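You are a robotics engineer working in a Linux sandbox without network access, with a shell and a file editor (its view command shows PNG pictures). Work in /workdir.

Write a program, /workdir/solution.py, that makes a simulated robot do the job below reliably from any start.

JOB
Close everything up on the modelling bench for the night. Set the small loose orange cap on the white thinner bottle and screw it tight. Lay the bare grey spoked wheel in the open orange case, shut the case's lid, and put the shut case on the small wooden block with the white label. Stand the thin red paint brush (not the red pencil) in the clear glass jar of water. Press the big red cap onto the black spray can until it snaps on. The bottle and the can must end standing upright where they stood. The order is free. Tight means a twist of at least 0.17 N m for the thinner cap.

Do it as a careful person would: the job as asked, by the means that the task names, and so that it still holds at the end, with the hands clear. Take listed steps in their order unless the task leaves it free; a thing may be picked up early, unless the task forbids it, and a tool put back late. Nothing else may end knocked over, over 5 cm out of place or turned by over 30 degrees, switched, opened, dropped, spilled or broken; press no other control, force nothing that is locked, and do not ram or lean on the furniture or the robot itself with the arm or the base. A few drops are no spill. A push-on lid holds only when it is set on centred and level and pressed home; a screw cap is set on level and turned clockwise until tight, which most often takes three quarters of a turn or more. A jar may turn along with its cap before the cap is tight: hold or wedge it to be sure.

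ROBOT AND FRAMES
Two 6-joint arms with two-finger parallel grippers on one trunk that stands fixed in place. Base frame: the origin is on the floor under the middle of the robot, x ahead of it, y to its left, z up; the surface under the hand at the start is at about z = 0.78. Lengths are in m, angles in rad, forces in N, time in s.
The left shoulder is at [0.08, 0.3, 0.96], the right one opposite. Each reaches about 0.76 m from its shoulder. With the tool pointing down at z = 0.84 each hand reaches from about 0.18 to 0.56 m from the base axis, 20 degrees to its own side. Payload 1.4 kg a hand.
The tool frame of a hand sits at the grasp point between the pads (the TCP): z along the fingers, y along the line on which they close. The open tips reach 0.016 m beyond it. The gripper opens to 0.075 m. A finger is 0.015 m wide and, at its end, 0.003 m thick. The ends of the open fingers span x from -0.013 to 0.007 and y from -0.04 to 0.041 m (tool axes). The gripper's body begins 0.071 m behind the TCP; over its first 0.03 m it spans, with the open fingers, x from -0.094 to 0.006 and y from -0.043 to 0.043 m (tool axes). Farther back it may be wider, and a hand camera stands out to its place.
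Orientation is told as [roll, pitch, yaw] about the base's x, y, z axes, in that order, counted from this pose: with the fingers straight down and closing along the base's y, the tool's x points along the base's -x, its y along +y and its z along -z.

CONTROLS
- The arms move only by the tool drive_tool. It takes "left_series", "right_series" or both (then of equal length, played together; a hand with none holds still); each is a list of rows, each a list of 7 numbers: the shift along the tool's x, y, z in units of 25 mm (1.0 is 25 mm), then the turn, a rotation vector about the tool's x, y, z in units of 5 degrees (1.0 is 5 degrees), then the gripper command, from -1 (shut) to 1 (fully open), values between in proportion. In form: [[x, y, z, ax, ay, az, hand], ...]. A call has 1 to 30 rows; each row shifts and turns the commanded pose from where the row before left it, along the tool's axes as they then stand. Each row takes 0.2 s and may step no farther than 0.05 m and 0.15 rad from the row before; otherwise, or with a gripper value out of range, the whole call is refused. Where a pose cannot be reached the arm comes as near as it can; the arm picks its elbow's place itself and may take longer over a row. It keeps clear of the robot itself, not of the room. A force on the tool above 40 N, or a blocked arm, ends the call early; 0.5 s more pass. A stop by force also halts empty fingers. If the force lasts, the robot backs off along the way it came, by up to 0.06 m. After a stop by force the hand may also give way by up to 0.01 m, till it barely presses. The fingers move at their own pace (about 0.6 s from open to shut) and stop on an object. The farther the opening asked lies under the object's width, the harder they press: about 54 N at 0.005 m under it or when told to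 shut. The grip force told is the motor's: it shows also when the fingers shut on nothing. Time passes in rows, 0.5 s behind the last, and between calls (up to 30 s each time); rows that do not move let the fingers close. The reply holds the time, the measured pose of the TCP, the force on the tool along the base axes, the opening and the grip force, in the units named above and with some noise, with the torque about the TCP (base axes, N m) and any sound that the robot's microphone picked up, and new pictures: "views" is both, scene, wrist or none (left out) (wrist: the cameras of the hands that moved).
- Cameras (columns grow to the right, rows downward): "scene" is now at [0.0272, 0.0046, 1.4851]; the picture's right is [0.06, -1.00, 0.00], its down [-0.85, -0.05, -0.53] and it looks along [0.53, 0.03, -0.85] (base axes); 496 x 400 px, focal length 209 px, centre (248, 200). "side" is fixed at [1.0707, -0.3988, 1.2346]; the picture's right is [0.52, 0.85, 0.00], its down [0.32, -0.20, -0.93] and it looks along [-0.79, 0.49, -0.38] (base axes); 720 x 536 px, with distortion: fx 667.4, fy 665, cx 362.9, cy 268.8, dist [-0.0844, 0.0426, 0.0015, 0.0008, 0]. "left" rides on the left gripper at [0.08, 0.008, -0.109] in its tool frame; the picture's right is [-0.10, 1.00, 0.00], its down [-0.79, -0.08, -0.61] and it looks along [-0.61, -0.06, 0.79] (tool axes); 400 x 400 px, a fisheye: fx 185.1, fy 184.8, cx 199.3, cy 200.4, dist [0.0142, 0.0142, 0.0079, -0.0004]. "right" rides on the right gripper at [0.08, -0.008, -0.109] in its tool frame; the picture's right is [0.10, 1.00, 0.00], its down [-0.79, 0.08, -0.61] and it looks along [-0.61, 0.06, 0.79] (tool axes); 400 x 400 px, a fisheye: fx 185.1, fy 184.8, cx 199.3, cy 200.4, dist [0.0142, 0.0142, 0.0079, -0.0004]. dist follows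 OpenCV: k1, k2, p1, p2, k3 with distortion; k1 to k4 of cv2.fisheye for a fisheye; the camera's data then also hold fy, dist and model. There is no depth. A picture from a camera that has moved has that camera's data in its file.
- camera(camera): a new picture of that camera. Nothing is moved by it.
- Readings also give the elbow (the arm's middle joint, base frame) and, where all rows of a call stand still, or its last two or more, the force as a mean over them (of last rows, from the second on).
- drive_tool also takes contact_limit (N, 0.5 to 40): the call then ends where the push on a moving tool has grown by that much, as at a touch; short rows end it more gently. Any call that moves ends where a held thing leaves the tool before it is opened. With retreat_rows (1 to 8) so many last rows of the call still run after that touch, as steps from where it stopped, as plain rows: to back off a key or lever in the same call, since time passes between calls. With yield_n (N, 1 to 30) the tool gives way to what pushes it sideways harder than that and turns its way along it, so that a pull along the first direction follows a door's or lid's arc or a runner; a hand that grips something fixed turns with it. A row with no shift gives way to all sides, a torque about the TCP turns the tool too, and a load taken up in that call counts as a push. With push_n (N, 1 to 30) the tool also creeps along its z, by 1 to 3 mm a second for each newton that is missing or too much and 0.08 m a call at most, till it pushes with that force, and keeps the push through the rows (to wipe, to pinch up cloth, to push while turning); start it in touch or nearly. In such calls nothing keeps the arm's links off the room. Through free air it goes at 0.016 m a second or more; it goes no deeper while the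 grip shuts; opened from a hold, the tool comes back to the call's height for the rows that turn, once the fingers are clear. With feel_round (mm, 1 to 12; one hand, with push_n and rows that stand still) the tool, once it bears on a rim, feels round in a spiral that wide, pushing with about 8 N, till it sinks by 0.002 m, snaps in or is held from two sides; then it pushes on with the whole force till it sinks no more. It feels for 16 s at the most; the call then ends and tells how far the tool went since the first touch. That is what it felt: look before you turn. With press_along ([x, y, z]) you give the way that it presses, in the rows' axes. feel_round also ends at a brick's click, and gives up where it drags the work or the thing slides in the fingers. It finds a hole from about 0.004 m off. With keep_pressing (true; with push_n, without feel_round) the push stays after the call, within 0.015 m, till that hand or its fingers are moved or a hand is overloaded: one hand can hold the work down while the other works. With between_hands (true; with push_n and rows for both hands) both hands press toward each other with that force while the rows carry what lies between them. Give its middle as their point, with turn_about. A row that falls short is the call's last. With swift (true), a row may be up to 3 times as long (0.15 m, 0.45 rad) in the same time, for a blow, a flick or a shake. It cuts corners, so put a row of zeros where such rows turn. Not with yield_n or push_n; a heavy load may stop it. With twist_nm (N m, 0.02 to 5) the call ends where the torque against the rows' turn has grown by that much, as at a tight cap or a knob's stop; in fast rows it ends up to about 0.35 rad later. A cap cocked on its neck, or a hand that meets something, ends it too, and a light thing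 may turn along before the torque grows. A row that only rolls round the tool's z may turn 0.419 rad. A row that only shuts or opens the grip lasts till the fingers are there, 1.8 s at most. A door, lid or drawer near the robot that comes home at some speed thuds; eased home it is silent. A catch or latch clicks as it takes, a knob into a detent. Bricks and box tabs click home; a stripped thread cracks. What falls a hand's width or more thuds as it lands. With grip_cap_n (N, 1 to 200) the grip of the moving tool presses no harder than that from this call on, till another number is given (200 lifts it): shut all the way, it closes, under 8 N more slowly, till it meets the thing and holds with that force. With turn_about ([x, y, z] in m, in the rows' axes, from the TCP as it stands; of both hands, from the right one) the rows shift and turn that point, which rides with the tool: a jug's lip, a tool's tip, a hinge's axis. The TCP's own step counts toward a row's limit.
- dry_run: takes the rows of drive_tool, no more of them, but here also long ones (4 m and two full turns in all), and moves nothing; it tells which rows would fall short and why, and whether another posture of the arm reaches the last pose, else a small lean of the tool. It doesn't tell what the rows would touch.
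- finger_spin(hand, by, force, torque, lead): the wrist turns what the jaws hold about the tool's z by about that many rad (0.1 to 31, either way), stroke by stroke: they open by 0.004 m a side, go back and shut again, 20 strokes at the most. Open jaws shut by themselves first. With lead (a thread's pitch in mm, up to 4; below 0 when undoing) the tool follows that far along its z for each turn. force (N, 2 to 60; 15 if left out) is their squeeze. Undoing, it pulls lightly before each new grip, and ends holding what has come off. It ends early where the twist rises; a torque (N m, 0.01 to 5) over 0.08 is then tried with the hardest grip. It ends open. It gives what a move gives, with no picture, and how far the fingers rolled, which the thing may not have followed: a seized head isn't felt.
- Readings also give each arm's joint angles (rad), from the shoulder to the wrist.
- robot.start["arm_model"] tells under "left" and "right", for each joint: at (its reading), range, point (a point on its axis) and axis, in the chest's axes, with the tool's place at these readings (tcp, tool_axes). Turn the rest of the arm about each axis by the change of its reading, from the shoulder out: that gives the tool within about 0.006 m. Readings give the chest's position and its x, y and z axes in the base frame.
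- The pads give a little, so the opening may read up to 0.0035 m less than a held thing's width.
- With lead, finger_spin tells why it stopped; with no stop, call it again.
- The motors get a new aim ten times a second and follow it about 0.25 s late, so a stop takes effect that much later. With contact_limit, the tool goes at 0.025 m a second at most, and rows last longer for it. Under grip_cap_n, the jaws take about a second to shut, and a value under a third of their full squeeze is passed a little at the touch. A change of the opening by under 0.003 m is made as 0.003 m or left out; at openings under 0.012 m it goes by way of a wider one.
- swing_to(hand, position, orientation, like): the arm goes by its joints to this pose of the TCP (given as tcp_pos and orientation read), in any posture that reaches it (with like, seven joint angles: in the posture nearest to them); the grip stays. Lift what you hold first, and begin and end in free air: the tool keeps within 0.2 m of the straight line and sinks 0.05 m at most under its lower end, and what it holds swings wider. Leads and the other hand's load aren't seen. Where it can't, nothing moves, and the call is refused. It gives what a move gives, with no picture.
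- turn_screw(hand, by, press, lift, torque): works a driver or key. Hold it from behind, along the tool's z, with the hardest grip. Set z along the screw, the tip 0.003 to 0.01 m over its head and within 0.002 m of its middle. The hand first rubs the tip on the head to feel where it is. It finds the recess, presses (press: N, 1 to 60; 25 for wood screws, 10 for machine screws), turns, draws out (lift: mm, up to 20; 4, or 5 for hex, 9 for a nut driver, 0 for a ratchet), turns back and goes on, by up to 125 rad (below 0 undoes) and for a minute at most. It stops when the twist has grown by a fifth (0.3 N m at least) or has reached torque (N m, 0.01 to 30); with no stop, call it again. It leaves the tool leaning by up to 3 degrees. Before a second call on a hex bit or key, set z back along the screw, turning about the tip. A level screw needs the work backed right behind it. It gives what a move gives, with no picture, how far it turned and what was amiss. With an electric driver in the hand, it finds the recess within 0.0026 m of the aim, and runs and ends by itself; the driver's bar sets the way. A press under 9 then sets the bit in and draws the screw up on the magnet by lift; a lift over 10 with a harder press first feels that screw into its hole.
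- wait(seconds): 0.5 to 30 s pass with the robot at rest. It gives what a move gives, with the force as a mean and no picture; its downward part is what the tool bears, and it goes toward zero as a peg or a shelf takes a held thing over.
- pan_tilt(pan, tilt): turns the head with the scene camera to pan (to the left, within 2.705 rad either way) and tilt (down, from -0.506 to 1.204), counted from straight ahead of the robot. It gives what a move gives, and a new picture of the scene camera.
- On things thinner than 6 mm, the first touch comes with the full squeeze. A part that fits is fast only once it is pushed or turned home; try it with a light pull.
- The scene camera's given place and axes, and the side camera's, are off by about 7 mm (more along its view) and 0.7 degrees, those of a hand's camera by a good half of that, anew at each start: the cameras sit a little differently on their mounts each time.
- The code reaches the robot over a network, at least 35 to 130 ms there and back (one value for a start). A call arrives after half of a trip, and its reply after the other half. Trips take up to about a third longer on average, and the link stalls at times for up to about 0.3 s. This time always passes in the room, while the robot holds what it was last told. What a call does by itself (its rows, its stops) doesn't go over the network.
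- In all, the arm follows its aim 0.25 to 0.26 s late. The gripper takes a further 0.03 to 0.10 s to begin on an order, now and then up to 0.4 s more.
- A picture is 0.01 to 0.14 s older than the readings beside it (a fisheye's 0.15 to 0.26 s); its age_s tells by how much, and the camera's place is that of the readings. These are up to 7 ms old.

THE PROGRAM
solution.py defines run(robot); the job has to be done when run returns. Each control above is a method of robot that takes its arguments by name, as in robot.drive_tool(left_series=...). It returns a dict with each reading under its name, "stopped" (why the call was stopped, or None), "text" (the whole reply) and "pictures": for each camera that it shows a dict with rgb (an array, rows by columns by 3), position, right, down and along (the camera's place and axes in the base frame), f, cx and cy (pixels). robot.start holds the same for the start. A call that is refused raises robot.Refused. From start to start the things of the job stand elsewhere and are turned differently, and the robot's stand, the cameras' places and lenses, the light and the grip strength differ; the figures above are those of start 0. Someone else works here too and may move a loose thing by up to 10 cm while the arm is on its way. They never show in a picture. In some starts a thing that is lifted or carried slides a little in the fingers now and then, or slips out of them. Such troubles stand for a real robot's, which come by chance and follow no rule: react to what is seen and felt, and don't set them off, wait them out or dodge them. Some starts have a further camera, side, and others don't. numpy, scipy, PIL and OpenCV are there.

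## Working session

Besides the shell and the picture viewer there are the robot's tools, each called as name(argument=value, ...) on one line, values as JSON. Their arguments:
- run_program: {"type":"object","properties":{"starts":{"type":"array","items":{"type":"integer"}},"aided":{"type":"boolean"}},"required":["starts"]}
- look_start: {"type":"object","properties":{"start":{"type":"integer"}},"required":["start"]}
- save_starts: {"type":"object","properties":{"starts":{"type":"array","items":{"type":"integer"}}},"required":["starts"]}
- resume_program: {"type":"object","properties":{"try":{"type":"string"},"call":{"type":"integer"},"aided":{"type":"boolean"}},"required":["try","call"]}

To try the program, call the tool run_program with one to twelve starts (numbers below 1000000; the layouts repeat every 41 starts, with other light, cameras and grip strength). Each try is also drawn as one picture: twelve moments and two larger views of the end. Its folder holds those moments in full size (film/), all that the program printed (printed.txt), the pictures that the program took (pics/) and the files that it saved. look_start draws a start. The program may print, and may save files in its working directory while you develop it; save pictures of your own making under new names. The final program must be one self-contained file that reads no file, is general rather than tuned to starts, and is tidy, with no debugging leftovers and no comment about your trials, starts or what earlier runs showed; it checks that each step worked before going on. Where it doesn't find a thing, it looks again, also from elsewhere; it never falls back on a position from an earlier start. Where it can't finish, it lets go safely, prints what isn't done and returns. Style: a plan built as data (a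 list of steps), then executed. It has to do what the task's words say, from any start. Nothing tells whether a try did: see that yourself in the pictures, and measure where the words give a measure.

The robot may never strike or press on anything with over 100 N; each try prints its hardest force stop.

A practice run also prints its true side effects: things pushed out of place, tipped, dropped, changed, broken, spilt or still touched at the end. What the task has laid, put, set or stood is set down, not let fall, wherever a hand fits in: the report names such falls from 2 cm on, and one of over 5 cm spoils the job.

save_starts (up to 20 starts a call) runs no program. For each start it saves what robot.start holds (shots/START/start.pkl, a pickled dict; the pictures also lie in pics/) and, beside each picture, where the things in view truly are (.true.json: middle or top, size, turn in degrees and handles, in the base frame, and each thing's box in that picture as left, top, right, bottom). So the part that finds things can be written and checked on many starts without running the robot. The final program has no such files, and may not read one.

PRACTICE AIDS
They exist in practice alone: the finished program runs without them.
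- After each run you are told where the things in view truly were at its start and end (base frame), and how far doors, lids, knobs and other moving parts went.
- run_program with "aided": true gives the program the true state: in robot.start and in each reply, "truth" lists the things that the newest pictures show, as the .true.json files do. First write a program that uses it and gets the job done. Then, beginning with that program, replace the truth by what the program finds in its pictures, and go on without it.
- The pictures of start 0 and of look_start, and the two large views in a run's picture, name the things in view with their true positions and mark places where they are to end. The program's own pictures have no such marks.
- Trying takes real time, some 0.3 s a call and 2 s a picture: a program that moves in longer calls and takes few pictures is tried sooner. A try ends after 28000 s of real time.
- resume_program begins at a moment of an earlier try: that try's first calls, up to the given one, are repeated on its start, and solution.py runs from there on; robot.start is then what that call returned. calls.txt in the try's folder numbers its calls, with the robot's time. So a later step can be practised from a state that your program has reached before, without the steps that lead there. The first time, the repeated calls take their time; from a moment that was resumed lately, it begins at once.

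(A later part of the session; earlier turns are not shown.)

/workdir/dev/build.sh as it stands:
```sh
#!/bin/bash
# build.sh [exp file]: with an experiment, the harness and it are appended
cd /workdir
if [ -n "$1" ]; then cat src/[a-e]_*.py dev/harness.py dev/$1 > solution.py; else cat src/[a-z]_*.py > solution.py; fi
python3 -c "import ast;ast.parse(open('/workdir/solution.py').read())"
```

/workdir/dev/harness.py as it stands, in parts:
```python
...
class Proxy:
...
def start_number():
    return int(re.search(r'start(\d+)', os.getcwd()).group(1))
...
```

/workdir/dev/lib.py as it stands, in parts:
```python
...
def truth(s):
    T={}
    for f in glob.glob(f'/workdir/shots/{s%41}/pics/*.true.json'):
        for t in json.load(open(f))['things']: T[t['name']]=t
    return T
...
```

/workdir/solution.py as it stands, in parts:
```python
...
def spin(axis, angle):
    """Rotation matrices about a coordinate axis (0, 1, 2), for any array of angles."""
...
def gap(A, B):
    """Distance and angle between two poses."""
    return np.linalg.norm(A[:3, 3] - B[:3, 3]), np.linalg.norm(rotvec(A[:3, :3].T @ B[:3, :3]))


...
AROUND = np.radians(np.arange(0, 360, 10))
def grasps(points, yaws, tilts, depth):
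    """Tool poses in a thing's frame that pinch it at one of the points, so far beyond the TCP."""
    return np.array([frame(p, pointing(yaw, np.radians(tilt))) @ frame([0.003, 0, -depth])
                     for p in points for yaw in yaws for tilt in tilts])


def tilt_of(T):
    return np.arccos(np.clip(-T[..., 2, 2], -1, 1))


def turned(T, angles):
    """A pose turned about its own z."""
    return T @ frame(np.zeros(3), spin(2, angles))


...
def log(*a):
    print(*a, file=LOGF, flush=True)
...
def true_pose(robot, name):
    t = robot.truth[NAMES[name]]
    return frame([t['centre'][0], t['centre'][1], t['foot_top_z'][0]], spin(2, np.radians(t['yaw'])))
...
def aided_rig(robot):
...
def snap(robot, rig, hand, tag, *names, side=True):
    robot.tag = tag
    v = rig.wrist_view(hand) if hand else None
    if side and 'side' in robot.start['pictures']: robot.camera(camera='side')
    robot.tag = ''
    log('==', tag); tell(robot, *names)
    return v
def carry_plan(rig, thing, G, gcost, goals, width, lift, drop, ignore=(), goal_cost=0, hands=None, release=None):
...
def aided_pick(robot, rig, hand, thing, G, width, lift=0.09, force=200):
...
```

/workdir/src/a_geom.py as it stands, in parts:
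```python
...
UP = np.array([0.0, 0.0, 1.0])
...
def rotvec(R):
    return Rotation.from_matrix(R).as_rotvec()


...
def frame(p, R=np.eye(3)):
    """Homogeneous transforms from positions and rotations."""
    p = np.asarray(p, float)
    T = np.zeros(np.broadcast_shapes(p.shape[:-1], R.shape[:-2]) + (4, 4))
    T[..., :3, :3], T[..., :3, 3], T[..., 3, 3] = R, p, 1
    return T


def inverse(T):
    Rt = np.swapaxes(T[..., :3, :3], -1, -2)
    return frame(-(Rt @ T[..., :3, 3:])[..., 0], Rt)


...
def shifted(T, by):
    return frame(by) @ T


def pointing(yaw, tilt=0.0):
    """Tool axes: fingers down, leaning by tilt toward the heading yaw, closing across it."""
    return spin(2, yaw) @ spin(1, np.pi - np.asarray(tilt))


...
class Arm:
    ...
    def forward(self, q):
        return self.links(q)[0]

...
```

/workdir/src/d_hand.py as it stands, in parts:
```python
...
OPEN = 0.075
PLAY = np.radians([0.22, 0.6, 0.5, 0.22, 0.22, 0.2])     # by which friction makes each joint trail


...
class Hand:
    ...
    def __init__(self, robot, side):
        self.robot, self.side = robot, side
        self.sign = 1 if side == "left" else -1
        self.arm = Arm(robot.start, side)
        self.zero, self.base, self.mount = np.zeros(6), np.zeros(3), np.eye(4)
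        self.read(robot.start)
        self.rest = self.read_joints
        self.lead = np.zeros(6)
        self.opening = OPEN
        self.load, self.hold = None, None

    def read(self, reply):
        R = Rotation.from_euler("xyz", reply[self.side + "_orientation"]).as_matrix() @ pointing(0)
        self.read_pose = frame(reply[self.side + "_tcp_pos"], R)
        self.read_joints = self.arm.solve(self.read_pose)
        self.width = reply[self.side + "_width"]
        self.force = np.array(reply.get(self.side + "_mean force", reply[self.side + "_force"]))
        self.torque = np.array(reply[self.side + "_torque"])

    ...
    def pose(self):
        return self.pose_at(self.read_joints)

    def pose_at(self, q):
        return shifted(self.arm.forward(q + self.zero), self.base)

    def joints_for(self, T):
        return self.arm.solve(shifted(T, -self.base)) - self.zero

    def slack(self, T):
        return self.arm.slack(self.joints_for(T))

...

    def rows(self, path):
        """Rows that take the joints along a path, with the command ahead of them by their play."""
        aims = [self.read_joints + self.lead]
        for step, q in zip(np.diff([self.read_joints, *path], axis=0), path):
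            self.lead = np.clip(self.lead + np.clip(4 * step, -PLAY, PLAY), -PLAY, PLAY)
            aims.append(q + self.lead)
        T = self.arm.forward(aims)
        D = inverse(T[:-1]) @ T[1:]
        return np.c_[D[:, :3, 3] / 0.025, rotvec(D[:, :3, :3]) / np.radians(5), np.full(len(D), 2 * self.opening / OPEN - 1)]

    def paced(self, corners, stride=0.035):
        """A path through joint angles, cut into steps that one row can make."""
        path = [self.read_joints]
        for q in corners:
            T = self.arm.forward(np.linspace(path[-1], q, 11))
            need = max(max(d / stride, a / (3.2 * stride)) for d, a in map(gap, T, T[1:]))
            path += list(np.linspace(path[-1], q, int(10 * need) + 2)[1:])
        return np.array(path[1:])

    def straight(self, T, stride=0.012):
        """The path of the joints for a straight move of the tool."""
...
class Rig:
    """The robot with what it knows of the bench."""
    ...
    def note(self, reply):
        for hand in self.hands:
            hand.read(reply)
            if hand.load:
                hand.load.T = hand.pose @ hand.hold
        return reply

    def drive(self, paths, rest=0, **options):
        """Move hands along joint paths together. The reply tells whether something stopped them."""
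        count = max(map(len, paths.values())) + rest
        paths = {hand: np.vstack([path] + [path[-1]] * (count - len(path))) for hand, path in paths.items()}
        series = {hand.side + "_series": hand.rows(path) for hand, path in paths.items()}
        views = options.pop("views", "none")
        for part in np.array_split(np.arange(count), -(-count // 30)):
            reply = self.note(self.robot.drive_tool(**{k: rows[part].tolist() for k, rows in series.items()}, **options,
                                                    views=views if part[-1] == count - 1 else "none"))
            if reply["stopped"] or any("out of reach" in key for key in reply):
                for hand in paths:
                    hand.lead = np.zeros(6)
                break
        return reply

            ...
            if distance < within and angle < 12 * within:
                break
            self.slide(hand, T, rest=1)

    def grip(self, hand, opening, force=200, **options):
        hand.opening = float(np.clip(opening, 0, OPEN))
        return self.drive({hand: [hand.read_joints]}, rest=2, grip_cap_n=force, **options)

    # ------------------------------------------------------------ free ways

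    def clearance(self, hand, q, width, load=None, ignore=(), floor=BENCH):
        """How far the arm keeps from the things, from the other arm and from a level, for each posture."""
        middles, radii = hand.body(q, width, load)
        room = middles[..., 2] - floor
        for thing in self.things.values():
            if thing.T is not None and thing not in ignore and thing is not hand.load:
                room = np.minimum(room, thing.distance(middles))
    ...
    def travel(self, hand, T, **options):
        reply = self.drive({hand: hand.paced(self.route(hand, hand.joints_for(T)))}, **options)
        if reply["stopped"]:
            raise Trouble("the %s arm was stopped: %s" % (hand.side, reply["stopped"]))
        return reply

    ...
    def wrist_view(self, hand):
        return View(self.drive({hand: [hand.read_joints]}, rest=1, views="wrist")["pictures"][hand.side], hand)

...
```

```bash
cd /workdir && python3 - <<'EOF'
import pickle,glob,numpy as np
np.set_printoptions(precision=2,suppress=True,linewidth=200)
D=pickle.load(open(sorted(glob.glob('runs/*/D.pkl'))[-1],'rb'))
q0=D[0][1]
for i,(tag,a,q,F,M,t) in enumerate(D):
    if tag=='j0' and i%2: continue
    print(tag,'aim',np.degrees(a-q0),'lag',np.degrees(q-a))
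EOF
```

```text
go aim [0. 0. 0. 0. 0. 0.] lag [ 0.43  0.88 -0.13  0.54  0.69  0.63]
hold aim [0. 0. 0. 0. 0. 0.] lag [ 0.31  0.58 -0.14  0.47  0.37  0.25]
hold aim [0. 0. 0. 0. 0. 0.] lag [ 0.3   0.57 -0.13  0.47  0.36  0.23]
hold aim [0. 0. 0. 0. 0. 0.] lag [ 0.3   0.56 -0.14  0.49  0.36  0.23]
hold aim [0. 0. 0. 0. 0. 0.] lag [ 0.3   0.56 -0.14  0.49  0.36  0.23]
hold aim [0. 0. 0. 0. 0. 0.] lag [ 0.3   0.56 -0.14  0.49  0.36  0.23]
hold aim [0. 0. 0. 0. 0. 0.] lag [ 0.28  0.57 -0.15  0.49  0.36  0.22]
j1 aim [0.   0.15 0.   0.   0.   0.  ] lag [ 0.33  0.46 -0.14  0.18  0.4   0.28]
j1 aim [0.  0.3 0.  0.  0.  0. ] lag [ 0.3   0.32 -0.17  0.21  0.4   0.25]
j1 aim [0.   0.45 0.   0.   0.   0.  ] lag [ 0.25  0.11 -0.1   0.14  0.37  0.21]
j1 aim [0.  0.6 0.  0.  0.  0. ] lag [ 0.11  0.01 -0.17  0.41  0.15  0.17]
j1 aim [0.   0.75 0.   0.   0.   0.  ] lag [ 0.1  -0.22 -0.08  0.3   0.11  0.16]
j1 aim [0.  0.9 0.  0.  0.  0. ] lag [-0.05 -0.27 -0.17  0.4   0.13  0.06]
j1 aim [0.   1.05 0.   0.   0.   0.  ] lag [-0.04 -0.42 -0.1   0.05  0.09  0.04]
j1 aim [0.  1.2 0.  0.  0.  0. ] lag [-0.08 -0.55 -0.1   0.13  0.14  0.1 ]
j1 aim [0.   1.35 0.   0.   0.   0.  ] lag [-0.02 -0.48 -0.26  0.18  0.18  0.15]
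j1 aim [0.  1.5 0.  0.  0.  0. ] lag [-0.1  -0.54 -0.24  0.1   0.06  0.08]
j1 aim [0.   1.65 0.   0.   0.   0.  ] lag [-0.01 -0.16 -0.05  0.    0.22  0.13]
j1 aim [0.  1.8 0.  0.  0.  0. ] lag [-0.05 -0.29 -0.09  0.05  0.1   0.03]
j1 aim [0.   1.65 0.   0.   0.   0.  ] lag [-0.03 -0.13 -0.12  0.08  0.1   0.05]
j1 aim [0.  1.5 0.  0.  0.  0. ] lag [ 0.03 -0.   -0.09 -0.02  0.2   0.11]
j1 aim [0.   1.35 0.   0.   0.   0.  ] lag [ 0.05  0.16 -0.11 -0.02  0.19  0.08]
j1 aim [0.  1.2 0.  0.  0.  0. ] lag [ 0.06  0.31 -0.13  0.06  0.22  0.09]
j1 aim [0.   1.05 0.   0.   0.   0.  ] lag [-0.06  0.46 -0.08 -0.15  0.15  0.03]
j1 aim [0.  0.9 0.  0.  0.  0. ] lag [-0.06  0.61 -0.08 -0.15  0.15  0.03]
j1 aim [0.   0.75 0.   0.   0.   0.  ] lag [-0.08  0.74 -0.08 -0.13  0.15  0.01]
j1 aim [0.  0.6 0.  0.  0.  0. ] lag [ 0.03  0.84 -0.08  0.17  0.13  0.11]
j1 aim [0.   0.45 0.   0.   0.   0.  ] lag [-0.05  0.7  -0.1  -0.08  0.17  0.06]
j1 aim [0.  0.3 0.  0.  0.  0. ] lag [ 0.01  0.82 -0.07 -0.07  0.17  0.06]
j1 aim [0.   0.15 0.   0.   0.   0.  ] lag [-0.05  0.95 -0.04  0.03  0.2   0.05]
j1 aim [0. 0. 0. 0. 0. 0.] lag [ 0.01  0.77 -0.12  0.04  0.13  0.08]
j1 aim [ 0.   -0.15  0.    0.    0.    0.  ] lag [-0.06  0.92 -0.15  0.06  0.14  0.13]
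j1 aim [ 0.  -0.3  0.   0.   0.   0. ] lag [ 0.04  1.01 -0.07  0.1   0.16  0.11]
j1 aim [ 0.   -0.15  0.    0.    0.    0.  ] lag [-0.    0.86 -0.07  0.1   0.15  0.06]
j1 aim [0. 0. 0. 0. 0. 0.] lag [ 0.06  0.7  -0.08  0.11  0.16  0.12]
j1 aim [0.   0.15 0.   0.   0.   0.  ] lag [-0.06  0.58 -0.07  0.1   0.09  0.06]
j1 aim [0.  0.3 0.  0.  0.  0. ] lag [-0.01  0.42 -0.07  0.1   0.09  0.05]
j1 aim [0.   0.45 0.   0.   0.   0.  ] lag [ 0.06  0.29 -0.09  0.03  0.14  0.12]
j1 aim [0.  0.6 0.  0.  0.  0. ] lag [ 0.03  0.2  -0.12  0.06  0.15  0.1 ]
j1 aim [0.   0.75 0.   0.   0.   0.  ] lag [ 0.02 -0.03  0.01 -0.1   0.11  0.04]
j1 aim [0.  0.9 0.  0.  0.  0. ] lag [ 0.02 -0.18  0.01 -0.1   0.11  0.04]
j1 aim [0.   1.05 0.   0.   0.   0.  ] lag [ 0.03 -0.18  0.04  0.1   0.06  0.08]
j1 aim [0.  1.2 0.  0.  0.  0. ] lag [-0.03 -0.27 -0.02  0.11  0.05  0.02]
j2 aim [0.   1.2  0.15 0.   0.   0.  ] lag [-0.03 -0.27 -0.17  0.11  0.05  0.02]
j2 aim [0.  1.2 0.3 0.  0.  0. ] lag [ 0.02 -0.32 -0.07 -0.14  0.17  0.07]
j2 aim [0.   1.2  0.45 0.   0.   0.  ] lag [-0.1  -0.27 -0.3  -0.04 -0.06  0.01]
j2 aim [0.  1.2 0.6 0.  0.  0. ] lag [-0.14 -0.27 -0.3  -0.08 -0.15 -0.03]
j2 aim [0.   1.2  0.75 0.   0.   0.  ] lag [-0.11 -0.31 -0.4  -0.1  -0.15 -0.01]
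j2 aim [0.  1.2 0.9 0.  0.  0. ] lag [-0.07 -0.16 -0.63  0.16 -0.02  0.06]
j2 aim [0.   1.2  1.05 0.   0.   0.  ] lag [-0.15 -0.14 -0.81  0.19 -0.09 -0.01]
j2 aim [0.  1.2 1.2 0.  0.  0. ] lag [-0.11 -0.27 -0.25  0.02 -0.06  0.06]
j2 aim [0.   1.2  1.35 0.   0.   0.  ] lag [ 0.09 -0.27 -0.19 -0.04  0.    0.08]
j2 aim [0.  1.2 1.5 0.  0.  0. ] lag [-0.05 -0.23 -0.27 -0.03  0.04  0.05]
j2 aim [0.   1.2  1.65 0.   0.   0.  ] lag [-0.13 -0.24 -0.28 -0.1  -0.19  0.03]
j2 aim [0.  1.2 1.8 0.  0.  0. ] lag [ 0.01 -0.23 -0.08 -0.18 -0.09  0.03]
j2 aim [0.   1.2  1.65 0.   0.   0.  ] lag [-0.03 -0.24  0.06 -0.16 -0.1  -0.  ]
j2 aim [0.  1.2 1.5 0.  0.  0. ] lag [-0.06 -0.23  0.19 -0.16 -0.08  0.08]
j2 aim [0.   1.2  1.35 0.   0.   0.  ] lag [-0.09 -0.21  0.3  -0.11 -0.14  0.05]
j2 aim [0.  1.2 1.2 0.  0.  0. ] lag [-0.15 -0.17  0.33 -0.02 -0.15 -0.02]
j2 aim [0.   1.2  1.05 0.   0.   0.  ] lag [-0.1  -0.22  0.13  0.07 -0.18  0.06]
j2 aim [0.  1.2 0.9 0.  0.  0. ] lag [-0.16 -0.19  0.24  0.09 -0.19 -0.  ]
j2 aim [0.   1.2  0.75 0.   0.   0.  ] lag [-0.11 -0.19  0.02  0.21 -0.16 -0.  ]
j2 aim [0.  1.2 0.6 0.  0.  0. ] lag [-0.08 -0.06 -0.06  0.3  -0.15  0.03]
j2 aim [0.   1.2  0.45 0.   0.   0.  ] lag [-0.15  0.04 -0.27  0.38 -0.12 -0.09]
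j2 aim [0.  1.2 0.3 0.  0.  0. ] lag [-0.15  0.06 -0.15  0.39 -0.12 -0.08]
j2 aim [0.   1.2  0.15 0.   0.   0.  ] lag [ 0.01  0.07 -0.09 -0.12  0.01  0.05]
j2 aim [0.  1.2 0.  0.  0.  0. ] lag [-0.16  0.11  0.06 -0.11 -0.11 -0.01]
j2 aim [ 0.    1.2  -0.15  0.    0.    0.  ] lag [-0.1   0.12  0.16 -0.08 -0.12 -0.07]
j2 aim [ 0.   1.2 -0.3  0.   0.   0. ] lag [-0.09  0.13  0.02  0.2  -0.12 -0.05]
j2 aim [ 0.    1.2  -0.15  0.    0.    0.  ] lag [-0.02  0.14 -0.14  0.2  -0.11  0.01]
j2 aim [0.  1.2 0.  0.  0.  0. ] lag [ 0.03  0.02 -0.13  0.   -0.03  0.07]
j2 aim [0.   1.2  0.15 0.   0.   0.  ] lag [-0.    0.01 -0.27  0.   -0.03  0.04]
j2 aim [0.  1.2 0.3 0.  0.  0. ] lag [-0.01  0.17 -0.54  0.22 -0.07  0.02]
j2 aim [0.   1.2  0.45 0.   0.   0.  ] lag [ 0.02  0.03 -0.24 -0.03 -0.05  0.05]
j2 aim [0.  1.2 0.6 0.  0.  0. ] lag [-0.03  0.05 -0.28  0.04 -0.11 -0.02]
j2 aim [0.   1.2  0.75 0.   0.   0.  ] lag [ 0.01  0.09 -0.46  0.08 -0.08  0.02]
j2 aim [0.  1.2 0.9 0.  0.  0. ] lag [-0.01  0.07 -0.61  0.1  -0.09 -0.  ]
j2 aim [0.   1.2  1.05 0.   0.   0.  ] lag [ 0.04  0.09 -0.18 -0.11 -0.01  0.03]
j2 aim [0.  1.2 1.2 0.  0.  0. ] lag [ 0.03  0.09 -0.32  0.    0.03  0.02]
j0 aim [0.3 1.2 1.2 0.  0.  0. ] lag [-0.19 -0.01 -0.18 -0.04  0.02 -0.02]
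j0 aim [0.6 1.2 1.2 0.  0.  0. ] lag [-0.43  0.06 -0.12 -0.07 -0.1  -0.25]
j0 aim [0.9 1.2 1.2 0.  0.  0. ] lag [-0.24  0.04 -0.02 -0.14 -0.1  -0.28]
j0 aim [1.2 1.2 1.2 0.  0.  0. ] lag [-0.28  0.04 -0.01 -0.1  -0.06 -0.13]
j0 aim [1.5 1.2 1.2 0.  0.  0. ] lag [-0.36  0.07 -0.09 -0.06 -0.07 -0.2 ]
j0 aim [1.8 1.2 1.2 0.  0.  0. ] lag [-0.47  0.02 -0.07 -0.04 -0.06 -0.13]
j0 aim [1.5 1.2 1.2 0.  0.  0. ] lag [-0.25  0.04 -0.07 -0.05 -0.07 -0.2 ]
j0 aim [1.2 1.2 1.2 0.  0.  0. ] lag [-0.03  0.06 -0.07 -0.07 -0.07 -0.17]
j0 aim [0.9 1.2 1.2 0.  0.  0. ] lag [ 0.07  0.05 -0.06 -0.07 -0.06 -0.08]
j0 aim [0.6 1.2 1.2 0.  0.  0. ] lag [ 0.17  0.07 -0.1  -0.05 -0.05 -0.05]
j0 aim [0.3 1.2 1.2 0.  0.  0. ] lag [ 0.22  0.04  0.01 -0.13 -0.05 -0.02]
j0 aim [0.  1.2 1.2 0.  0.  0. ] lag [ 0.14  0.04 -0.06 -0.06 -0.04  0.01]
j0 aim [-0.3  1.2  1.2  0.   0.   0. ] lag [ 0.1   0.03  0.   -0.11 -0.05 -0.05]
j0 aim [0.  1.2 1.2 0.  0.  0. ] lag [-0.15  0.03  0.02 -0.13 -0.05 -0.06]
j0 aim [0.3 1.2 1.2 0.  0.  0. ] lag [-0.3   0.1  -0.08 -0.09 -0.08 -0.25]
j0 aim [0.6 1.2 1.2 0.  0.  0. ] lag [-0.45  0.05 -0.03 -0.1  -0.06 -0.1 ]
j0 aim [0.9 1.2 1.2 0.  0.  0. ] lag [-0.48  0.03 -0.03 -0.08 -0.06 -0.12]
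j0 aim [1.2 1.2 1.2 0.  0.  0. ] lag [-0.4   0.04 -0.04 -0.08 -0.06 -0.14]
w aim [1.2 1.2 1.2 0.1 0.1 0.1] lag [-0.37  0.03 -0.02 -0.18 -0.16 -0.21]
w aim [1.2 1.2 1.2 0.2 0.2 0.2] lag [-0.35  0.07 -0.04 -0.02 -0.2  -0.19]
w aim [1.2 1.2 1.2 0.3 0.3 0.3] lag [-0.35  0.07 -0.04 -0.12 -0.3  -0.29]
w aim [1.2 1.2 1.2 0.4 0.4 0.4] lag [-0.36  0.07 -0.05 -0.21 -0.4  -0.4 ]
w aim [1.2 1.2 1.2 0.5 0.5 0.5] lag [-0.21  0.06 -0.03 -0.33 -0.14 -0.46]
w aim [1.2 1.2 1.2 0.6 0.6 0.6] lag [-0.26  0.03 -0.03 -0.1  -0.26 -0.23]
w aim [1.2 1.2 1.2 0.7 0.7 0.7] lag [-0.27  0.04 -0.02 -0.21 -0.36 -0.34]
w aim [1.2 1.2 1.2 0.8 0.8 0.8] lag [-0.39  0.03 -0.   -0.32 -0.46 -0.45]
w aim [1.2 1.2 1.2 0.9 0.9 0.9] lag [-0.34 -0.    0.02 -0.26 -0.48 -0.33]
w aim [1.2 1.2 1.2 1.  1.  1. ] lag [-0.24  0.02  0.01 -0.34 -0.27 -0.45]
w aim [1.2 1.2 1.2 0.9 0.9 0.9] lag [-0.24  0.02  0.01 -0.24 -0.17 -0.35]
w aim [1.2 1.2 1.2 0.8 0.8 0.8] lag [-0.22  0.03 -0.03 -0.12 -0.07 -0.23]
w aim [1.2 1.2 1.2 0.7 0.7 0.7] lag [-0.21  0.02 -0.   -0.04  0.03 -0.11]
w aim [1.2 1.2 1.2 0.6 0.6 0.6] lag [-0.22  0.03 -0.01  0.06  0.13 -0.03]
w aim [1.2 1.2 1.2 0.5 0.5 0.5] lag [-0.18  0.04 -0.02  0.17  0.22 -0.  ]
w aim [1.2 1.2 1.2 0.4 0.4 0.4] lag [-0.18  0.04 -0.02  0.27  0.32  0.1 ]
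w aim [1.2 1.2 1.2 0.3 0.3 0.3] lag [-0.15 -0.04  0.1  -0.08  0.39  0.08]
w aim [1.2 1.2 1.2 0.2 0.2 0.2] lag [-0.14  0.06 -0.04  0.16  0.52  0.18]
w aim [1.2 1.2 1.2 0.1 0.1 0.1] lag [-0.14  0.07 -0.09  0.27  0.16  0.11]
w aim [1.2 1.2 1.2 0.  0.  0. ] lag [-0.32  0.1  -0.06  0.32  0.25  0.14]
w aim [ 1.2  1.2  1.2 -0.1 -0.1 -0.1] lag [-0.17  0.09 -0.05  0.08  0.29  0.19]
w aim [ 1.2  1.2  1.2 -0.2 -0.2 -0.2] lag [-0.17  0.09 -0.05  0.18  0.39  0.29]
big0.8_1 aim [2.  2.  0.4 0.6 0.6 0.6] lag [-0.3  -0.62  0.7  -0.42 -0.23 -0.26]
hold aim [2.  2.  0.4 0.6 0.6 0.6] lag [-0.3  -0.62  0.7  -0.42 -0.23 -0.26]
big0.8_1 aim [ 2.8  2.8 -0.4  1.4  1.4  1.4] lag [-0.28 -0.35  0.37 -0.17 -0.2  -0.52]
hold aim [ 2.8  2.8 -0.4  1.4  1.4  1.4] lag [-0.26 -0.34  0.34 -0.14 -0.19 -0.5 ]
big0.8_1 aim [2.  2.  0.4 0.6 0.6 0.6] lag [ 0.22  0.31 -0.36  0.23  0.18  0.06]
hold aim [2.  2.  0.4 0.6 0.6 0.6] lag [ 0.11  0.38 -0.43  0.27  0.06  0.  ]
big0.8_1 aim [ 1.2  1.2  1.2 -0.2 -0.2 -0.2] lag [ 0.13  0.98 -0.72  0.47  0.14  0.27]
hold aim [ 1.2  1.2  1.2 -0.2 -0.2 -0.2] lag [ 0.12  0.99 -0.72  0.45  0.13  0.26]
big0.8_6 aim [2.  2.  0.4 0.6 0.6 0.6] lag [-0.3   0.12  0.37 -0.09 -0.11 -0.36]
hold aim [2.  2.  0.4 0.6 0.6 0.6] lag [-0.3   0.14  0.33 -0.06 -0.11 -0.35]
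big0.8_6 aim [ 2.8  2.8 -0.4  1.4  1.4  1.4] lag [-0.59 -0.43  0.5  -0.26 -0.61 -0.76]
hold aim [ 2.8  2.8 -0.4  1.4  1.4  1.4] lag [-0.57 -0.42  0.48 -0.26 -0.61 -0.75]
big0.8_6 aim [2.  2.  0.4 0.6 0.6 0.6] lag [ 0.01  0.21 -0.15  0.13  0.17  0.02]
hold aim [2.  2.  0.4 0.6 0.6 0.6] lag [ 0.01  0.21 -0.15  0.13  0.17  0.02]
big0.8_6 aim [ 1.2  1.2  1.2 -0.2 -0.2 -0.2] lag [ 0.19  0.75 -0.24  0.09  0.49  0.45]
hold aim [ 1.2  1.2  1.2 -0.2 -0.2 -0.2] lag [ 0.23  0.72 -0.19  0.04  0.6   0.5 ]
big1.6_1 aim [ 2.8  2.8 -0.4  1.4  1.4  1.4] lag [-0.38 -0.55  0.38 -0.28 -0.21 -0.38]
hold aim [ 2.8  2.8 -0.4  1.4  1.4  1.4] lag [-0.39 -0.63  0.49 -0.41 -0.25 -0.38]
big1.6_1 aim [ 4.4  4.4 -2.   3.   3.   3. ] lag [-0.12 -0.23  0.37 -0.47 -0.13 -0.36]
hold aim [ 4.4  4.4 -2.   3.   3.   3. ] lag [-0.13 -0.32  0.46 -0.58 -0.16 -0.37]
big1.6_1 aim [ 2.8  2.8 -0.4  1.4  1.4  1.4] lag [ 0.34  0.86 -0.26  0.    0.45  0.3 ]
hold aim [ 2.8  2.8 -0.4  1.4  1.4  1.4] lag [ 0.33  0.87 -0.27  0.01  0.45  0.28]
big1.6_1 aim [ 1.2  1.2  1.2 -0.2 -0.2 -0.2] lag [ 0.28  1.05 -0.9   0.52  0.51  0.48]
hold aim [ 1.2  1.2  1.2 -0.2 -0.2 -0.2] lag [ 0.3   1.01 -0.85  0.48  0.57  0.5 ]
big1.6_6 aim [ 2.8  2.8 -0.4  1.4  1.4  1.4] lag [-0.44 -0.49  0.5  -0.28 -0.42 -0.55]
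hold aim [ 2.8  2.8 -0.4  1.4  1.4  1.4] lag [-0.43 -0.47  0.46 -0.25 -0.42 -0.55]
big1.6_6 aim [ 4.4  4.4 -2.   3.   3.   3. ] lag [-0.31 -0.55  0.54 -0.33 -0.12 -0.27]
hold aim [ 4.4  4.4 -2.   3.   3.   3. ] lag [-0.29 -0.55  0.55 -0.33 -0.12 -0.25]
big1.6_6 aim [ 2.8  2.8 -0.4  1.4  1.4  1.4] lag [ 0.07  0.8  -0.25 -0.02  0.13  0.32]
hold aim [ 2.8  2.8 -0.4  1.4  1.4  1.4] lag [ 0.07  0.8  -0.23 -0.04  0.13  0.32]
big1.6_6 aim [ 1.2  1.2  1.2 -0.2 -0.2 -0.2] lag [ 0.26  0.7  -0.31  0.21  0.32  0.18]
hold aim [ 1.2  1.2  1.2 -0.2 -0.2 -0.2] lag [ 0.26  0.73 -0.35  0.28  0.34  0.18]
big3.2_1 aim [ 4.4  4.4 -2.   3.   3.   3. ] lag [-0.45 -0.64  0.31 -0.14 -0.47 -0.41]
hold aim [ 4.4  4.4 -2.   3.   3.   3. ] lag [-0.23 -0.61  0.25 -0.08 -0.15 -0.3 ]
big3.2_1 aim [ 7.6  7.6 -5.2  6.2  6.2  6.2] lag [-0.35 -0.24  0.1  -0.03 -0.35 -0.28]
hold aim [ 7.6  7.6 -5.2  6.2  6.2  6.2] lag [-0.35 -0.2   0.02  0.01 -0.35 -0.27]
big3.2_1 aim [ 4.4  4.4 -2.   3.   3.   3. ] lag [ 0.25  1.07 -0.69  0.41  0.38  0.37]
hold aim [ 4.4  4.4 -2.   3.   3.   3. ] lag [ 0.21  1.07 -0.66  0.39  0.38  0.39]
big3.2_1 aim [ 1.2  1.2  1.2 -0.2 -0.2 -0.2] lag [ 0.19  0.78 -0.43  0.15  0.26  0.  ]
hold aim [ 1.2  1.2  1.2 -0.2 -0.2 -0.2] lag [ 0.19  0.89 -0.56  0.28  0.3   0.  ]
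big3.2_6 aim [ 4.4  4.4 -2.   3.   3.   3. ] lag [-0.37 -0.7   0.76 -0.69 -0.32 -0.2 ]
hold aim [ 4.4  4.4 -2.   3.   3.   3. ] lag [-0.37 -0.68  0.73 -0.68 -0.32 -0.2 ]
big3.2_6 aim [ 7.6  7.6 -5.2  6.2  6.2  6.2] lag [-0.46 -0.33  0.14 -0.19 -0.46 -0.5 ]
hold aim [ 7.6  7.6 -5.2  6.2  6.2  6.2] lag [-0.46 -0.31  0.09 -0.16 -0.46 -0.5 ]
big3.2_6 aim [ 4.4  4.4 -2.   3.   3.   3. ] lag [ 0.22  0.97 -0.61  0.29  0.43  0.12]
hold aim [ 4.4  4.4 -2.   3.   3.   3. ] lag [ 0.23  0.97 -0.58  0.26  0.44  0.13]
big3.2_6 aim [ 1.2  1.2  1.2 -0.2 -0.2 -0.2] lag [ 0.14  0.74 -0.2   0.09  0.42  0.  ]
hold aim [ 1.2  1.2  1.2 -0.2 -0.2 -0.2] lag [ 0.14  0.74 -0.2   0.09  0.42  0.  ]
```

```bash
cd /workdir && cat > dev/exp5.py <<'EOF'
def run(robot):
    robot = Proxy(robot); rig = Rig(robot); h = rig.hands[1]
    aim = h.read_joints.copy(); D = []
    def go(qs, tag, goal, **k):
        nonlocal aim
        T = h.arm.forward(np.vstack([aim, qs])); E = inverse(T[:-1]) @ T[1:]; aim = np.array(qs[-1])
        r = robot.drive_tool(right_series=np.c_[E[:, :3, 3] / .025, rotvec(E[:, :3, :3]) / np.radians(5), np.ones(len(E))].tolist(), **k)
        h.read(r); D.append((tag, aim.copy(), h.read_joints.copy(), goal, h.pose[:3, 3] - h.pose_at(goal)[:3, 3]))
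    rng = np.random.default_rng(start_number())
    go(np.linspace(aim, h.joints_for(frame([.38, -.44, .94], pointing(0, .2))), 12)[1:], 'go', aim)
    band = np.radians([.2, .55, .35, .2, .2, .2]); mid = np.radians([0, -.15, 0, 0, 0, 0])
    for n in range(24):
        mode = 'ABC'[n % 3]
        T = frame([.38, -.44, .90] + rng.uniform(-1, 1, 3) * [.04, .04, .02], pointing(rng.uniform(-1, 0.4), rng.uniform(0, .4)))
        up = h.joints_for(shifted(T, UP * .04)); goal = h.joints_for(T)
        if min(h.arm.slack(up), h.arm.slack(goal)) < 0.05: continue
        go(np.linspace(aim, up, 14)[1:], 'up', up)
        ff = 0 if mode == 'A' else mid + band * np.clip((goal - up) / band, -1, 1)
        go(np.vstack([np.linspace(up, goal, 6)[1:] + ff, goal + ff]), mode + '0', goal)
        for k in range(1, 6):
            e = goal - h.read_joints; lead = aim - h.read_joints - mid
            if mode == 'A': new = aim + e
            elif mode == 'B':
                s = np.sign(e); far = np.abs(e) > np.radians(0.08)
                new = np.where(far, goal + mid + s * np.maximum(lead * s, 0.8 * band), h.read_joints + mid + 0.4 * lead)
            else:
                new = aim + e + np.clip(2 * e, np.minimum(-band - lead, 0), np.maximum(band - lead, 0))
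            go([new, new], mode + str(k), goal)
    pickle.dump(D, open('D.pkl', 'wb'))
EOF
dev/build.sh exp5.py
```

```text
(no output)
```

run_program(starts=[0,1])

```text
start 0: the program ran to its end; ended at 236 s after 169 calls; force stops 0; side effects: none; picture: runs/007_start0/film.png
truly, at the start (base frame, m): thinner bottle middle [0.43, -0.235, 0.838], turned -108.0 degrees; grey spoked wheel middle [0.316, -0.145, 0.787], turned 50.0 degrees; parts case top [0.351, -0.018, 0.782], turned 118.0 degrees; parts case lid middle [0.314, -0.037, 0.839], turned to 100.0 degrees (shut 0.0, open 115.0); orange parts case middle [0.351, -0.018, 0.792], turned 118.0 degrees; wooden display base middle [0.512, -0.01, 0.789], turned 168.0 degrees; red paint brush middle [0.327, 0.291, 0.783], turned 131.0 degrees; rinsing jar middle [0.679, 0.144, 0.822], turned -11.0 degrees; spray can middle [0.538, 0.139, 0.869], turned 18.0 degrees; thinner cap middle [0.51, -0.22, 0.787], turned -90.0 degrees; lid middle [0.55, 0.26, 0.806], turned -90.0 degrees; timer dial middle [0.625, -0.335, 0.828], turned to 0.0 degrees (shut 0.0, open 355.0); kitchen timer middle [0.625, -0.335, 0.797], turned -90.0 degrees; steel parts dish middle [0.645, -0.455, 0.801], turned -90.0 degrees; black computer mouse middle [0.68, -0.219, 0.801], turned -87.0 degrees; left mouse button middle [0.703, -0.2, 0.81], turned to -0.0 degrees (shut 0.0, open 2.0)
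truly, at the end (base frame, m): thinner bottle middle [0.43, -0.235, 0.838], turned -108.0 degrees; grey spoked wheel middle [0.316, -0.145, 0.787], turned 50.0 degrees; parts case top [0.351, -0.018, 0.782], turned 118.0 degrees; parts case lid middle [0.314, -0.037, 0.839], turned to 100.0 degrees (shut 0.0, open 115.0); orange parts case middle [0.351, -0.018, 0.792], turned 118.0 degrees; wooden display base middle [0.512, -0.01, 0.789], turned 168.0 degrees; red paint brush middle [0.327, 0.291, 0.783], turned 131.0 degrees; rinsing jar middle [0.679, 0.144, 0.822], turned -11.0 degrees; spray can middle [0.538, 0.139, 0.869], turned 18.0 degrees; lid middle [0.55, 0.26, 0.806], turned -90.0 degrees; instruction sheet middle [0.41, -0.62, 0.78], its own corners [[0.317, -0.775, 0.78], [0.524, -0.76, 0.78], [0.503, -0.465, 0.78], [0.296, -0.48, 0.781]], 100% lying open; thinner cap middle [0.51, -0.22, 0.787], turned -90.0 degrees; timer dial middle [0.625, -0.335, 0.828], turned to 0.0 degrees (shut 0.0, open 355.0); kitchen timer middle [0.625, -0.335, 0.797], turned -90.0 degrees; steel parts dish middle [0.645, -0.455, 0.801], turned -90.0 degrees; pencil middle [0.65, -0.575, 0.784], turned -2.0 degrees
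truly, parts that move: parts case lid turns from 0 (shut) to 115 (open) degrees: 100 at the start, 100 to 100 on the way, 100 at the end; timer dial turns from 0 (shut) to 355 (open) degrees: 0 at the start, 0 to 0 on the way, 0 at the end; left mouse button turns from 0 (shut) to 2 (open) degrees: -0 at the start, -0 to -0 on the way, -0 at the end; tweezer leg turns from 0 (shut) to 6 (open) degrees: -0 at the start, -0 to -0 on the way, -0 at the end

start 1: the program ran to its end; ended at 253 s after 169 calls; force stops 0; side effects: none; picture: runs/007_start1/film.png
truly, at the start (base frame, m): thinner bottle middle [0.428, -0.154, 0.838], turned 20.0 degrees; grey spoked wheel middle [0.315, -0.261, 0.787], turned -151.0 degrees; parts case top [0.306, -0.106, 0.782], turned -145.0 degrees; parts case lid middle [0.33, -0.14, 0.839], turned to 100.0 degrees (shut 0.0, open 115.0); orange parts case middle [0.306, -0.106, 0.792], turned -145.0 degrees; wooden display base middle [0.408, 0.062, 0.789], turned -13.0 degrees; red paint brush middle [0.288, 0.19, 0.783], turned 107.0 degrees; rinsing jar middle [0.542, 0.153, 0.819], turned 3.0 degrees; spray can middle [0.391, 0.251, 0.869], turned -120.0 degrees; lid middle [0.5, 0.26, 0.806], turned -90.0 degrees; thinner cap middle [0.46, -0.22, 0.787], turned -90.0 degrees; timer dial middle [0.575, -0.335, 0.828], turned to 0.0 degrees (shut 0.0, open 355.0); kitchen timer middle [0.575, -0.335, 0.797], turned -90.0 degrees; narrow sprue middle [0.698, 0.257, 0.787], turned -90.0 degrees; black computer mouse middle [0.63, -0.219, 0.801], turned -87.0 degrees; steel parts dish middle [0.595, -0.455, 0.801], turned -90.0 degrees
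truly, at the end (base frame, m): thinner bottle middle [0.428, -0.154, 0.838], turned 20.0 degrees; grey spoked wheel middle [0.315, -0.261, 0.787], turned -151.0 degrees; parts case top [0.306, -0.106, 0.782], turned -145.0 degrees; parts case lid middle [0.33, -0.14, 0.839], turned to 100.0 degrees (shut 0.0, open 115.0); orange parts case middle [0.306, -0.106, 0.792], turned -145.0 degrees; wooden display base middle [0.408, 0.062, 0.789], turned -13.0 degrees; red paint brush middle [0.288, 0.19, 0.783], turned 107.0 degrees; rinsing jar middle [0.542, 0.153, 0.819], turned 3.0 degrees; spray can middle [0.391, 0.251, 0.869], turned -120.0 degrees; lid middle [0.5, 0.26, 0.806], turned -90.0 degrees; instruction sheet middle [0.36, -0.62, 0.78], its own corners [[0.267, -0.775, 0.78], [0.474, -0.76, 0.78], [0.453, -0.465, 0.78], [0.246, -0.48, 0.781]], 100% lying open; narrow sprue middle [0.698, 0.257, 0.787], turned -90.0 degrees; timer dial middle [0.575, -0.335, 0.828], turned to 0.0 degrees (shut 0.0, open 355.0); steel parts dish middle [0.595, -0.455, 0.801], turned -90.0 degrees; kitchen timer middle [0.575, -0.335, 0.797], turned -90.0 degrees; thinner cap middle [0.46, -0.22, 0.787], turned -90.0 degrees
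truly, parts that move: parts case lid turns from 0 (shut) to 115 (open) degrees: 100 at the start, 100 to 100 on the way, 100 at the end; timer dial turns from 0 (shut) to 355 (open) degrees: 0 at the start, 0 to 0 on the way, 0 at the end; tweezer leg turns from 0 (shut) to 6 (open) degrees: -0 at the start, -0 to -0 on the way, -0 at the end
```

```bash
cd /workdir && python3 - <<'EOF'
import pickle,glob,numpy as np
np.set_printoptions(precision=1,suppress=True,linewidth=200)
D=sum([pickle.load(open(f,'rb')) for f in sorted(glob.glob('runs/007*/D.pkl'))],[])
for m in 'ABC':
    E=np.array([[d[4] for d in D if d[0]==m+str(k)] for k in range(6)])*1e3
    N=np.linalg.norm(E,axis=-1)
    print(m,'mean',N.mean(1),'max',N.max(1),'best-so-far',np.minimum.accumulate(N).mean(1),np.minimum.accumulate(N).max(1)); print(np.sqrt((E**2).mean(1)).T)
EOF
```

```text
A mean [4.7 1.  1.4 1.8 1.8 1.5] max [5.7 1.7 4.3 3.1 3.2 3. ] best-so-far [4.7 1.  0.9 0.9 0.9 0.9] [5.7 1.7 1.6 1.6 1.6 1.6]
[[1.7 0.5 0.7 0.7 0.8 0.8]
 [1.4 0.5 0.5 0.6 0.4 0.5]
 [4.3 0.8 1.5 1.7 1.7 1.4]]
B mean [1.9 0.9 1.1 1.1 1.1 0.9] max [3.4 1.6 2.7 2.1 2.8 1.8] best-so-far [1.9 0.9 0.7 0.7 0.6 0.5] [3.4 1.6 1.6 1.6 1.6 1.3]
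[[0.8 0.5 0.6 0.5 0.9 0.7]
 [1.4 0.6 0.5 0.8 0.5 0.4]
 [1.2 0.5 1.1 0.7 0.8 0.6]]
C mean [1.7 1.6 1.5 1.1 1.2 1.1] max [3.  3.2 3.2 2.6 3.2 1.9] best-so-far [1.7 1.3 1.1 0.8 0.8 0.7] [3.  2.2 2.2 2.2 2.1 1.9]
[[0.7 0.7 0.7 0.7 0.8 0.6]
 [1.4 0.7 0.5 0.4 0.6 0.5]
 [0.9 1.5 1.5 0.9 1.  0.9]]
```

```bash
cd /workdir && python3 - <<'EOF'
s=open('src/d_hand.py').read()
s=s.replace('''PLAY = np.radians([0.22, 0.6, 0.5, 0.22, 0.22, 0.2])     # by which friction makes each joint trail
''','''PLAY = np.radians([0.25, 0.55, 0.35, 0.22, 0.25, 0.25])     # by which friction makes each joint trail
DROOP = np.radians([0, 0.15, 0, 0, 0, 0])
''')
s=s.replace('''        self.rest = self.read_joints
        self.lead = np.zeros(6)
''','''        self.rest = self.aim = self.read_joints
''')
a=s.index('    def rows(self, path):'); b=s.index('    def paced(')
s=s[:a]+'''    def leading(self, path):
        """Aims that take the joints along a path: ahead of them by their play."""
        lead, aims = self.aim + DROOP - self.read_joints, []
        for step, q in zip(np.diff([self.read_joints, *path], axis=0), path):
            lead = np.clip(lead + 2 * step, -PLAY, PLAY)
            aims.append(q + lead - DROOP)
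        return aims

    def nudging(self, goal):
        """An aim that pushes the joints that are off their goal and leaves the others slack."""
        lead, miss = self.aim + DROOP - self.read_joints, goal - self.read_joints
        pushed = goal + np.sign(miss) * np.maximum(np.sign(miss) * lead, 0.75 * PLAY)
        eased = self.read_joints + lead - np.clip(0.6 * lead, -0.6 * PLAY, 0.6 * PLAY)
        return np.where(np.abs(miss) > np.radians(0.08), pushed, eased) - DROOP

    def rows(self, aims):
        """Rows for drive_tool that lead the command through these aims."""
        T = self.arm.forward([self.aim, *aims])
        self.aim = aims[-1]
        D = inverse(T[:-1]) @ T[1:]
        return np.c_[D[:, :3, 3] / 0.025, rotvec(D[:, :3, :3]) / np.radians(5), np.full(len(D), 2 * self.opening / OPEN - 1)].round(6)

'''+s[b:]
a=s.index('    def drive(self'); b=s.index('    # ------------------------------------------------------------ free ways')
s=s[:a]+'''    def command(self, aims, rest=0, views="none", **options):
        """Lead the hands' commands through their aims together. The reply tells whether something stopped them."""
        count = max(map(len, aims.values())) + rest
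        series = {hand.side + "_series": hand.rows(list(way) + [way[-1]] * (count - len(way))) for hand, way in aims.items()}
        for part in np.array_split(np.arange(count), -(-count // 30)):
            reply = self.note(self.robot.drive_tool(**{k: rows[part].tolist() for k, rows in series.items()}, **options,
                                                    views=views if part[-1] == count - 1 else "none"))
            if reply["stopped"] or "push_n" in options or any("out of reach" in key for key in reply):
                for hand in aims:
                    hand.aim = hand.read_joints
                break
        return reply

    def drive(self, paths, **options):
        """Move hands along paths of their joints."""
        moved = {hand: np.abs(path[-1] - hand.read_joints) > 8 * PLAY for hand, path in paths.items()}
        reply = self.command({hand: hand.leading(path) for hand, path in paths.items()}, **options)
        for hand, path in paths.items():
            if not reply["stopped"]:
                hand.aim = hand.aim + 0.4 * moved[hand] * np.clip(hand.read_joints - path[-1], -2 * PLAY, 2 * PLAY)
        return reply

    def stay(self, hand, rows, **options):
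        return self.command({hand: [hand.aim] * rows}, **options)

    def slide(self, hand, T, stride=0.012, **options):
        return self.drive({hand: hand.straight(T, stride)}, **options)

    def settle(self, hand, T, within=0.0012, tries=4):
        """Nudge the tool until it stands where it should."""
        for _ in range(tries):
            distance, angle = gap(hand.pose, T)
            if distance < within and angle < 10 * within:
                break
            if distance > 0.006 or angle > 0.04:
                self.slide(hand, T, rest=1)
            else:
                self.command({hand: [hand.nudging(hand.joints_for(T))]}, rest=1)

    def grip(self, hand, opening, force=200, **options):
        hand.opening = float(np.clip(opening, 0, OPEN))
        return self.stay(hand, 3, grip_cap_n=force, **options)

'''+s[b:]
s=s.replace('self.drive({hand: [hand.read_joints]}, rest=1, views="wrist")','self.stay(hand, 2, views="wrist")')
open('src/d_hand.py','w').write(s)
EOF
cat > dev/exp3.py <<'EOF'
def run(robot):
    robot, rig = aided_rig(robot); th = rig.things
    cap, bottle = th['orange cap'], th['bottle']
    G = grasps([(0, 0, 0.009)], AROUND, [0, 10, 20, 30], 0.010)
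    goals = turned(shifted(bottle.T, UP * 0.116), AROUND)
    hand = rig.hands[1]
    for tilt in (0, 10, 20, 30):
        k = np.isclose(np.degrees(tilt_of(G)), tilt, atol=1); g0 = G[k][0]
        ok = np.minimum(hand.slack(turned(goals[:, None], np.radians([0, -30, -60, -90])) @ g0).min(1), hand.slack(shifted(goals @ g0, UP * 0.03)))
        if ok.max() > 0.1: break
    hand, G, _ = carry_plan(rig, cap, G[k], 0, goals, 0.05, 0.09, 0.03, (bottle,), hands=[hand])
    aided_pick(robot, rig, hand, cap, G, 0.05)
    hand.hold = hand.hold @ frame([0, 0, 0], (hand.hold[:3, :3].T @ inverse(g0)[:3, :3]))
    goal = goals[np.argmax(ok)]
    P = goal @ inverse(hand.hold)
    rig.travel(hand, shifted(P, UP * 0.025)); rig.settle(hand, shifted(P, UP * 0.025), 0.002)
    rig.slide(hand, shifted(P, UP * 0.005), 0.005); rig.settle(hand, shifted(P, UP * 0.005))
    snap(robot, rig, hand, 'near bottle', 'orange cap', 'bottle')
    down = (hand.pose[:3, :3].T @ -UP).tolist()
    r = rig.stay(hand, 10, push_n=10, feel_round=4, press_along=down); log(r['text'][:600])
    snap(robot, rig, hand, 'on bottle', 'orange cap', 'bottle')
    for stroke in range(5):
        C = cap.T.copy()
        for part in range(3):
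            T = hand.pose; C = T @ hand.hold
            A = frame(C[:3, 3]); way = A @ frame(np.zeros(3), spin(2, -np.radians(np.arange(1, 9) * 30 / 8))) @ inverse(A) @ T
            q = hand.joints_for(way)
            r = rig.command({hand: list(q + hand.aim - hand.read_joints)}, push_n=[25, 15, 25][start_number() % 3], press_along=down, twist_nm=0.25)
            snap(robot, rig, None, 'turned', 'orange cap', 'bottle', side=True)
            if r['stopped']: break
        if r['stopped']: break
        hand.load = None
        rig.grip(hand, 0.045)
        snap(robot, rig, hand, 'released', 'orange cap', 'bottle')
        goal[:3, 3] = true_pose(robot, 'orange cap')[:3, 3]; P = goal @ g0
        A = frame(goal[:3, 3]); ang = np.arctan2(*(hand.pose[:3, :3] @ P[:3, :3].T)[[1, 0], 0])
        rig.drive({hand: hand.joints_for(A @ frame(np.zeros(3), spin(2, np.linspace(ang, 0, 14)[1:])) @ inverse(A) @ P)}); rig.settle(hand, P)
        rig.grip(hand, 0); hand.hold = inverse(g0)
        snap(robot, rig, hand, 'regripped', 'orange cap', 'bottle')
    log(r['text'][:600])
    hand.load = None
    rig.grip(hand, 0.045); rig.slide(hand, shifted(hand.pose, UP * 0.03))
    snap(robot, rig, hand, 'end', 'orange cap', 'bottle'); log([t for n, t in robot.truth.items() if 'thinner' in n])
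EOF
dev/build.sh exp3.py
```

```text
(no output)
```

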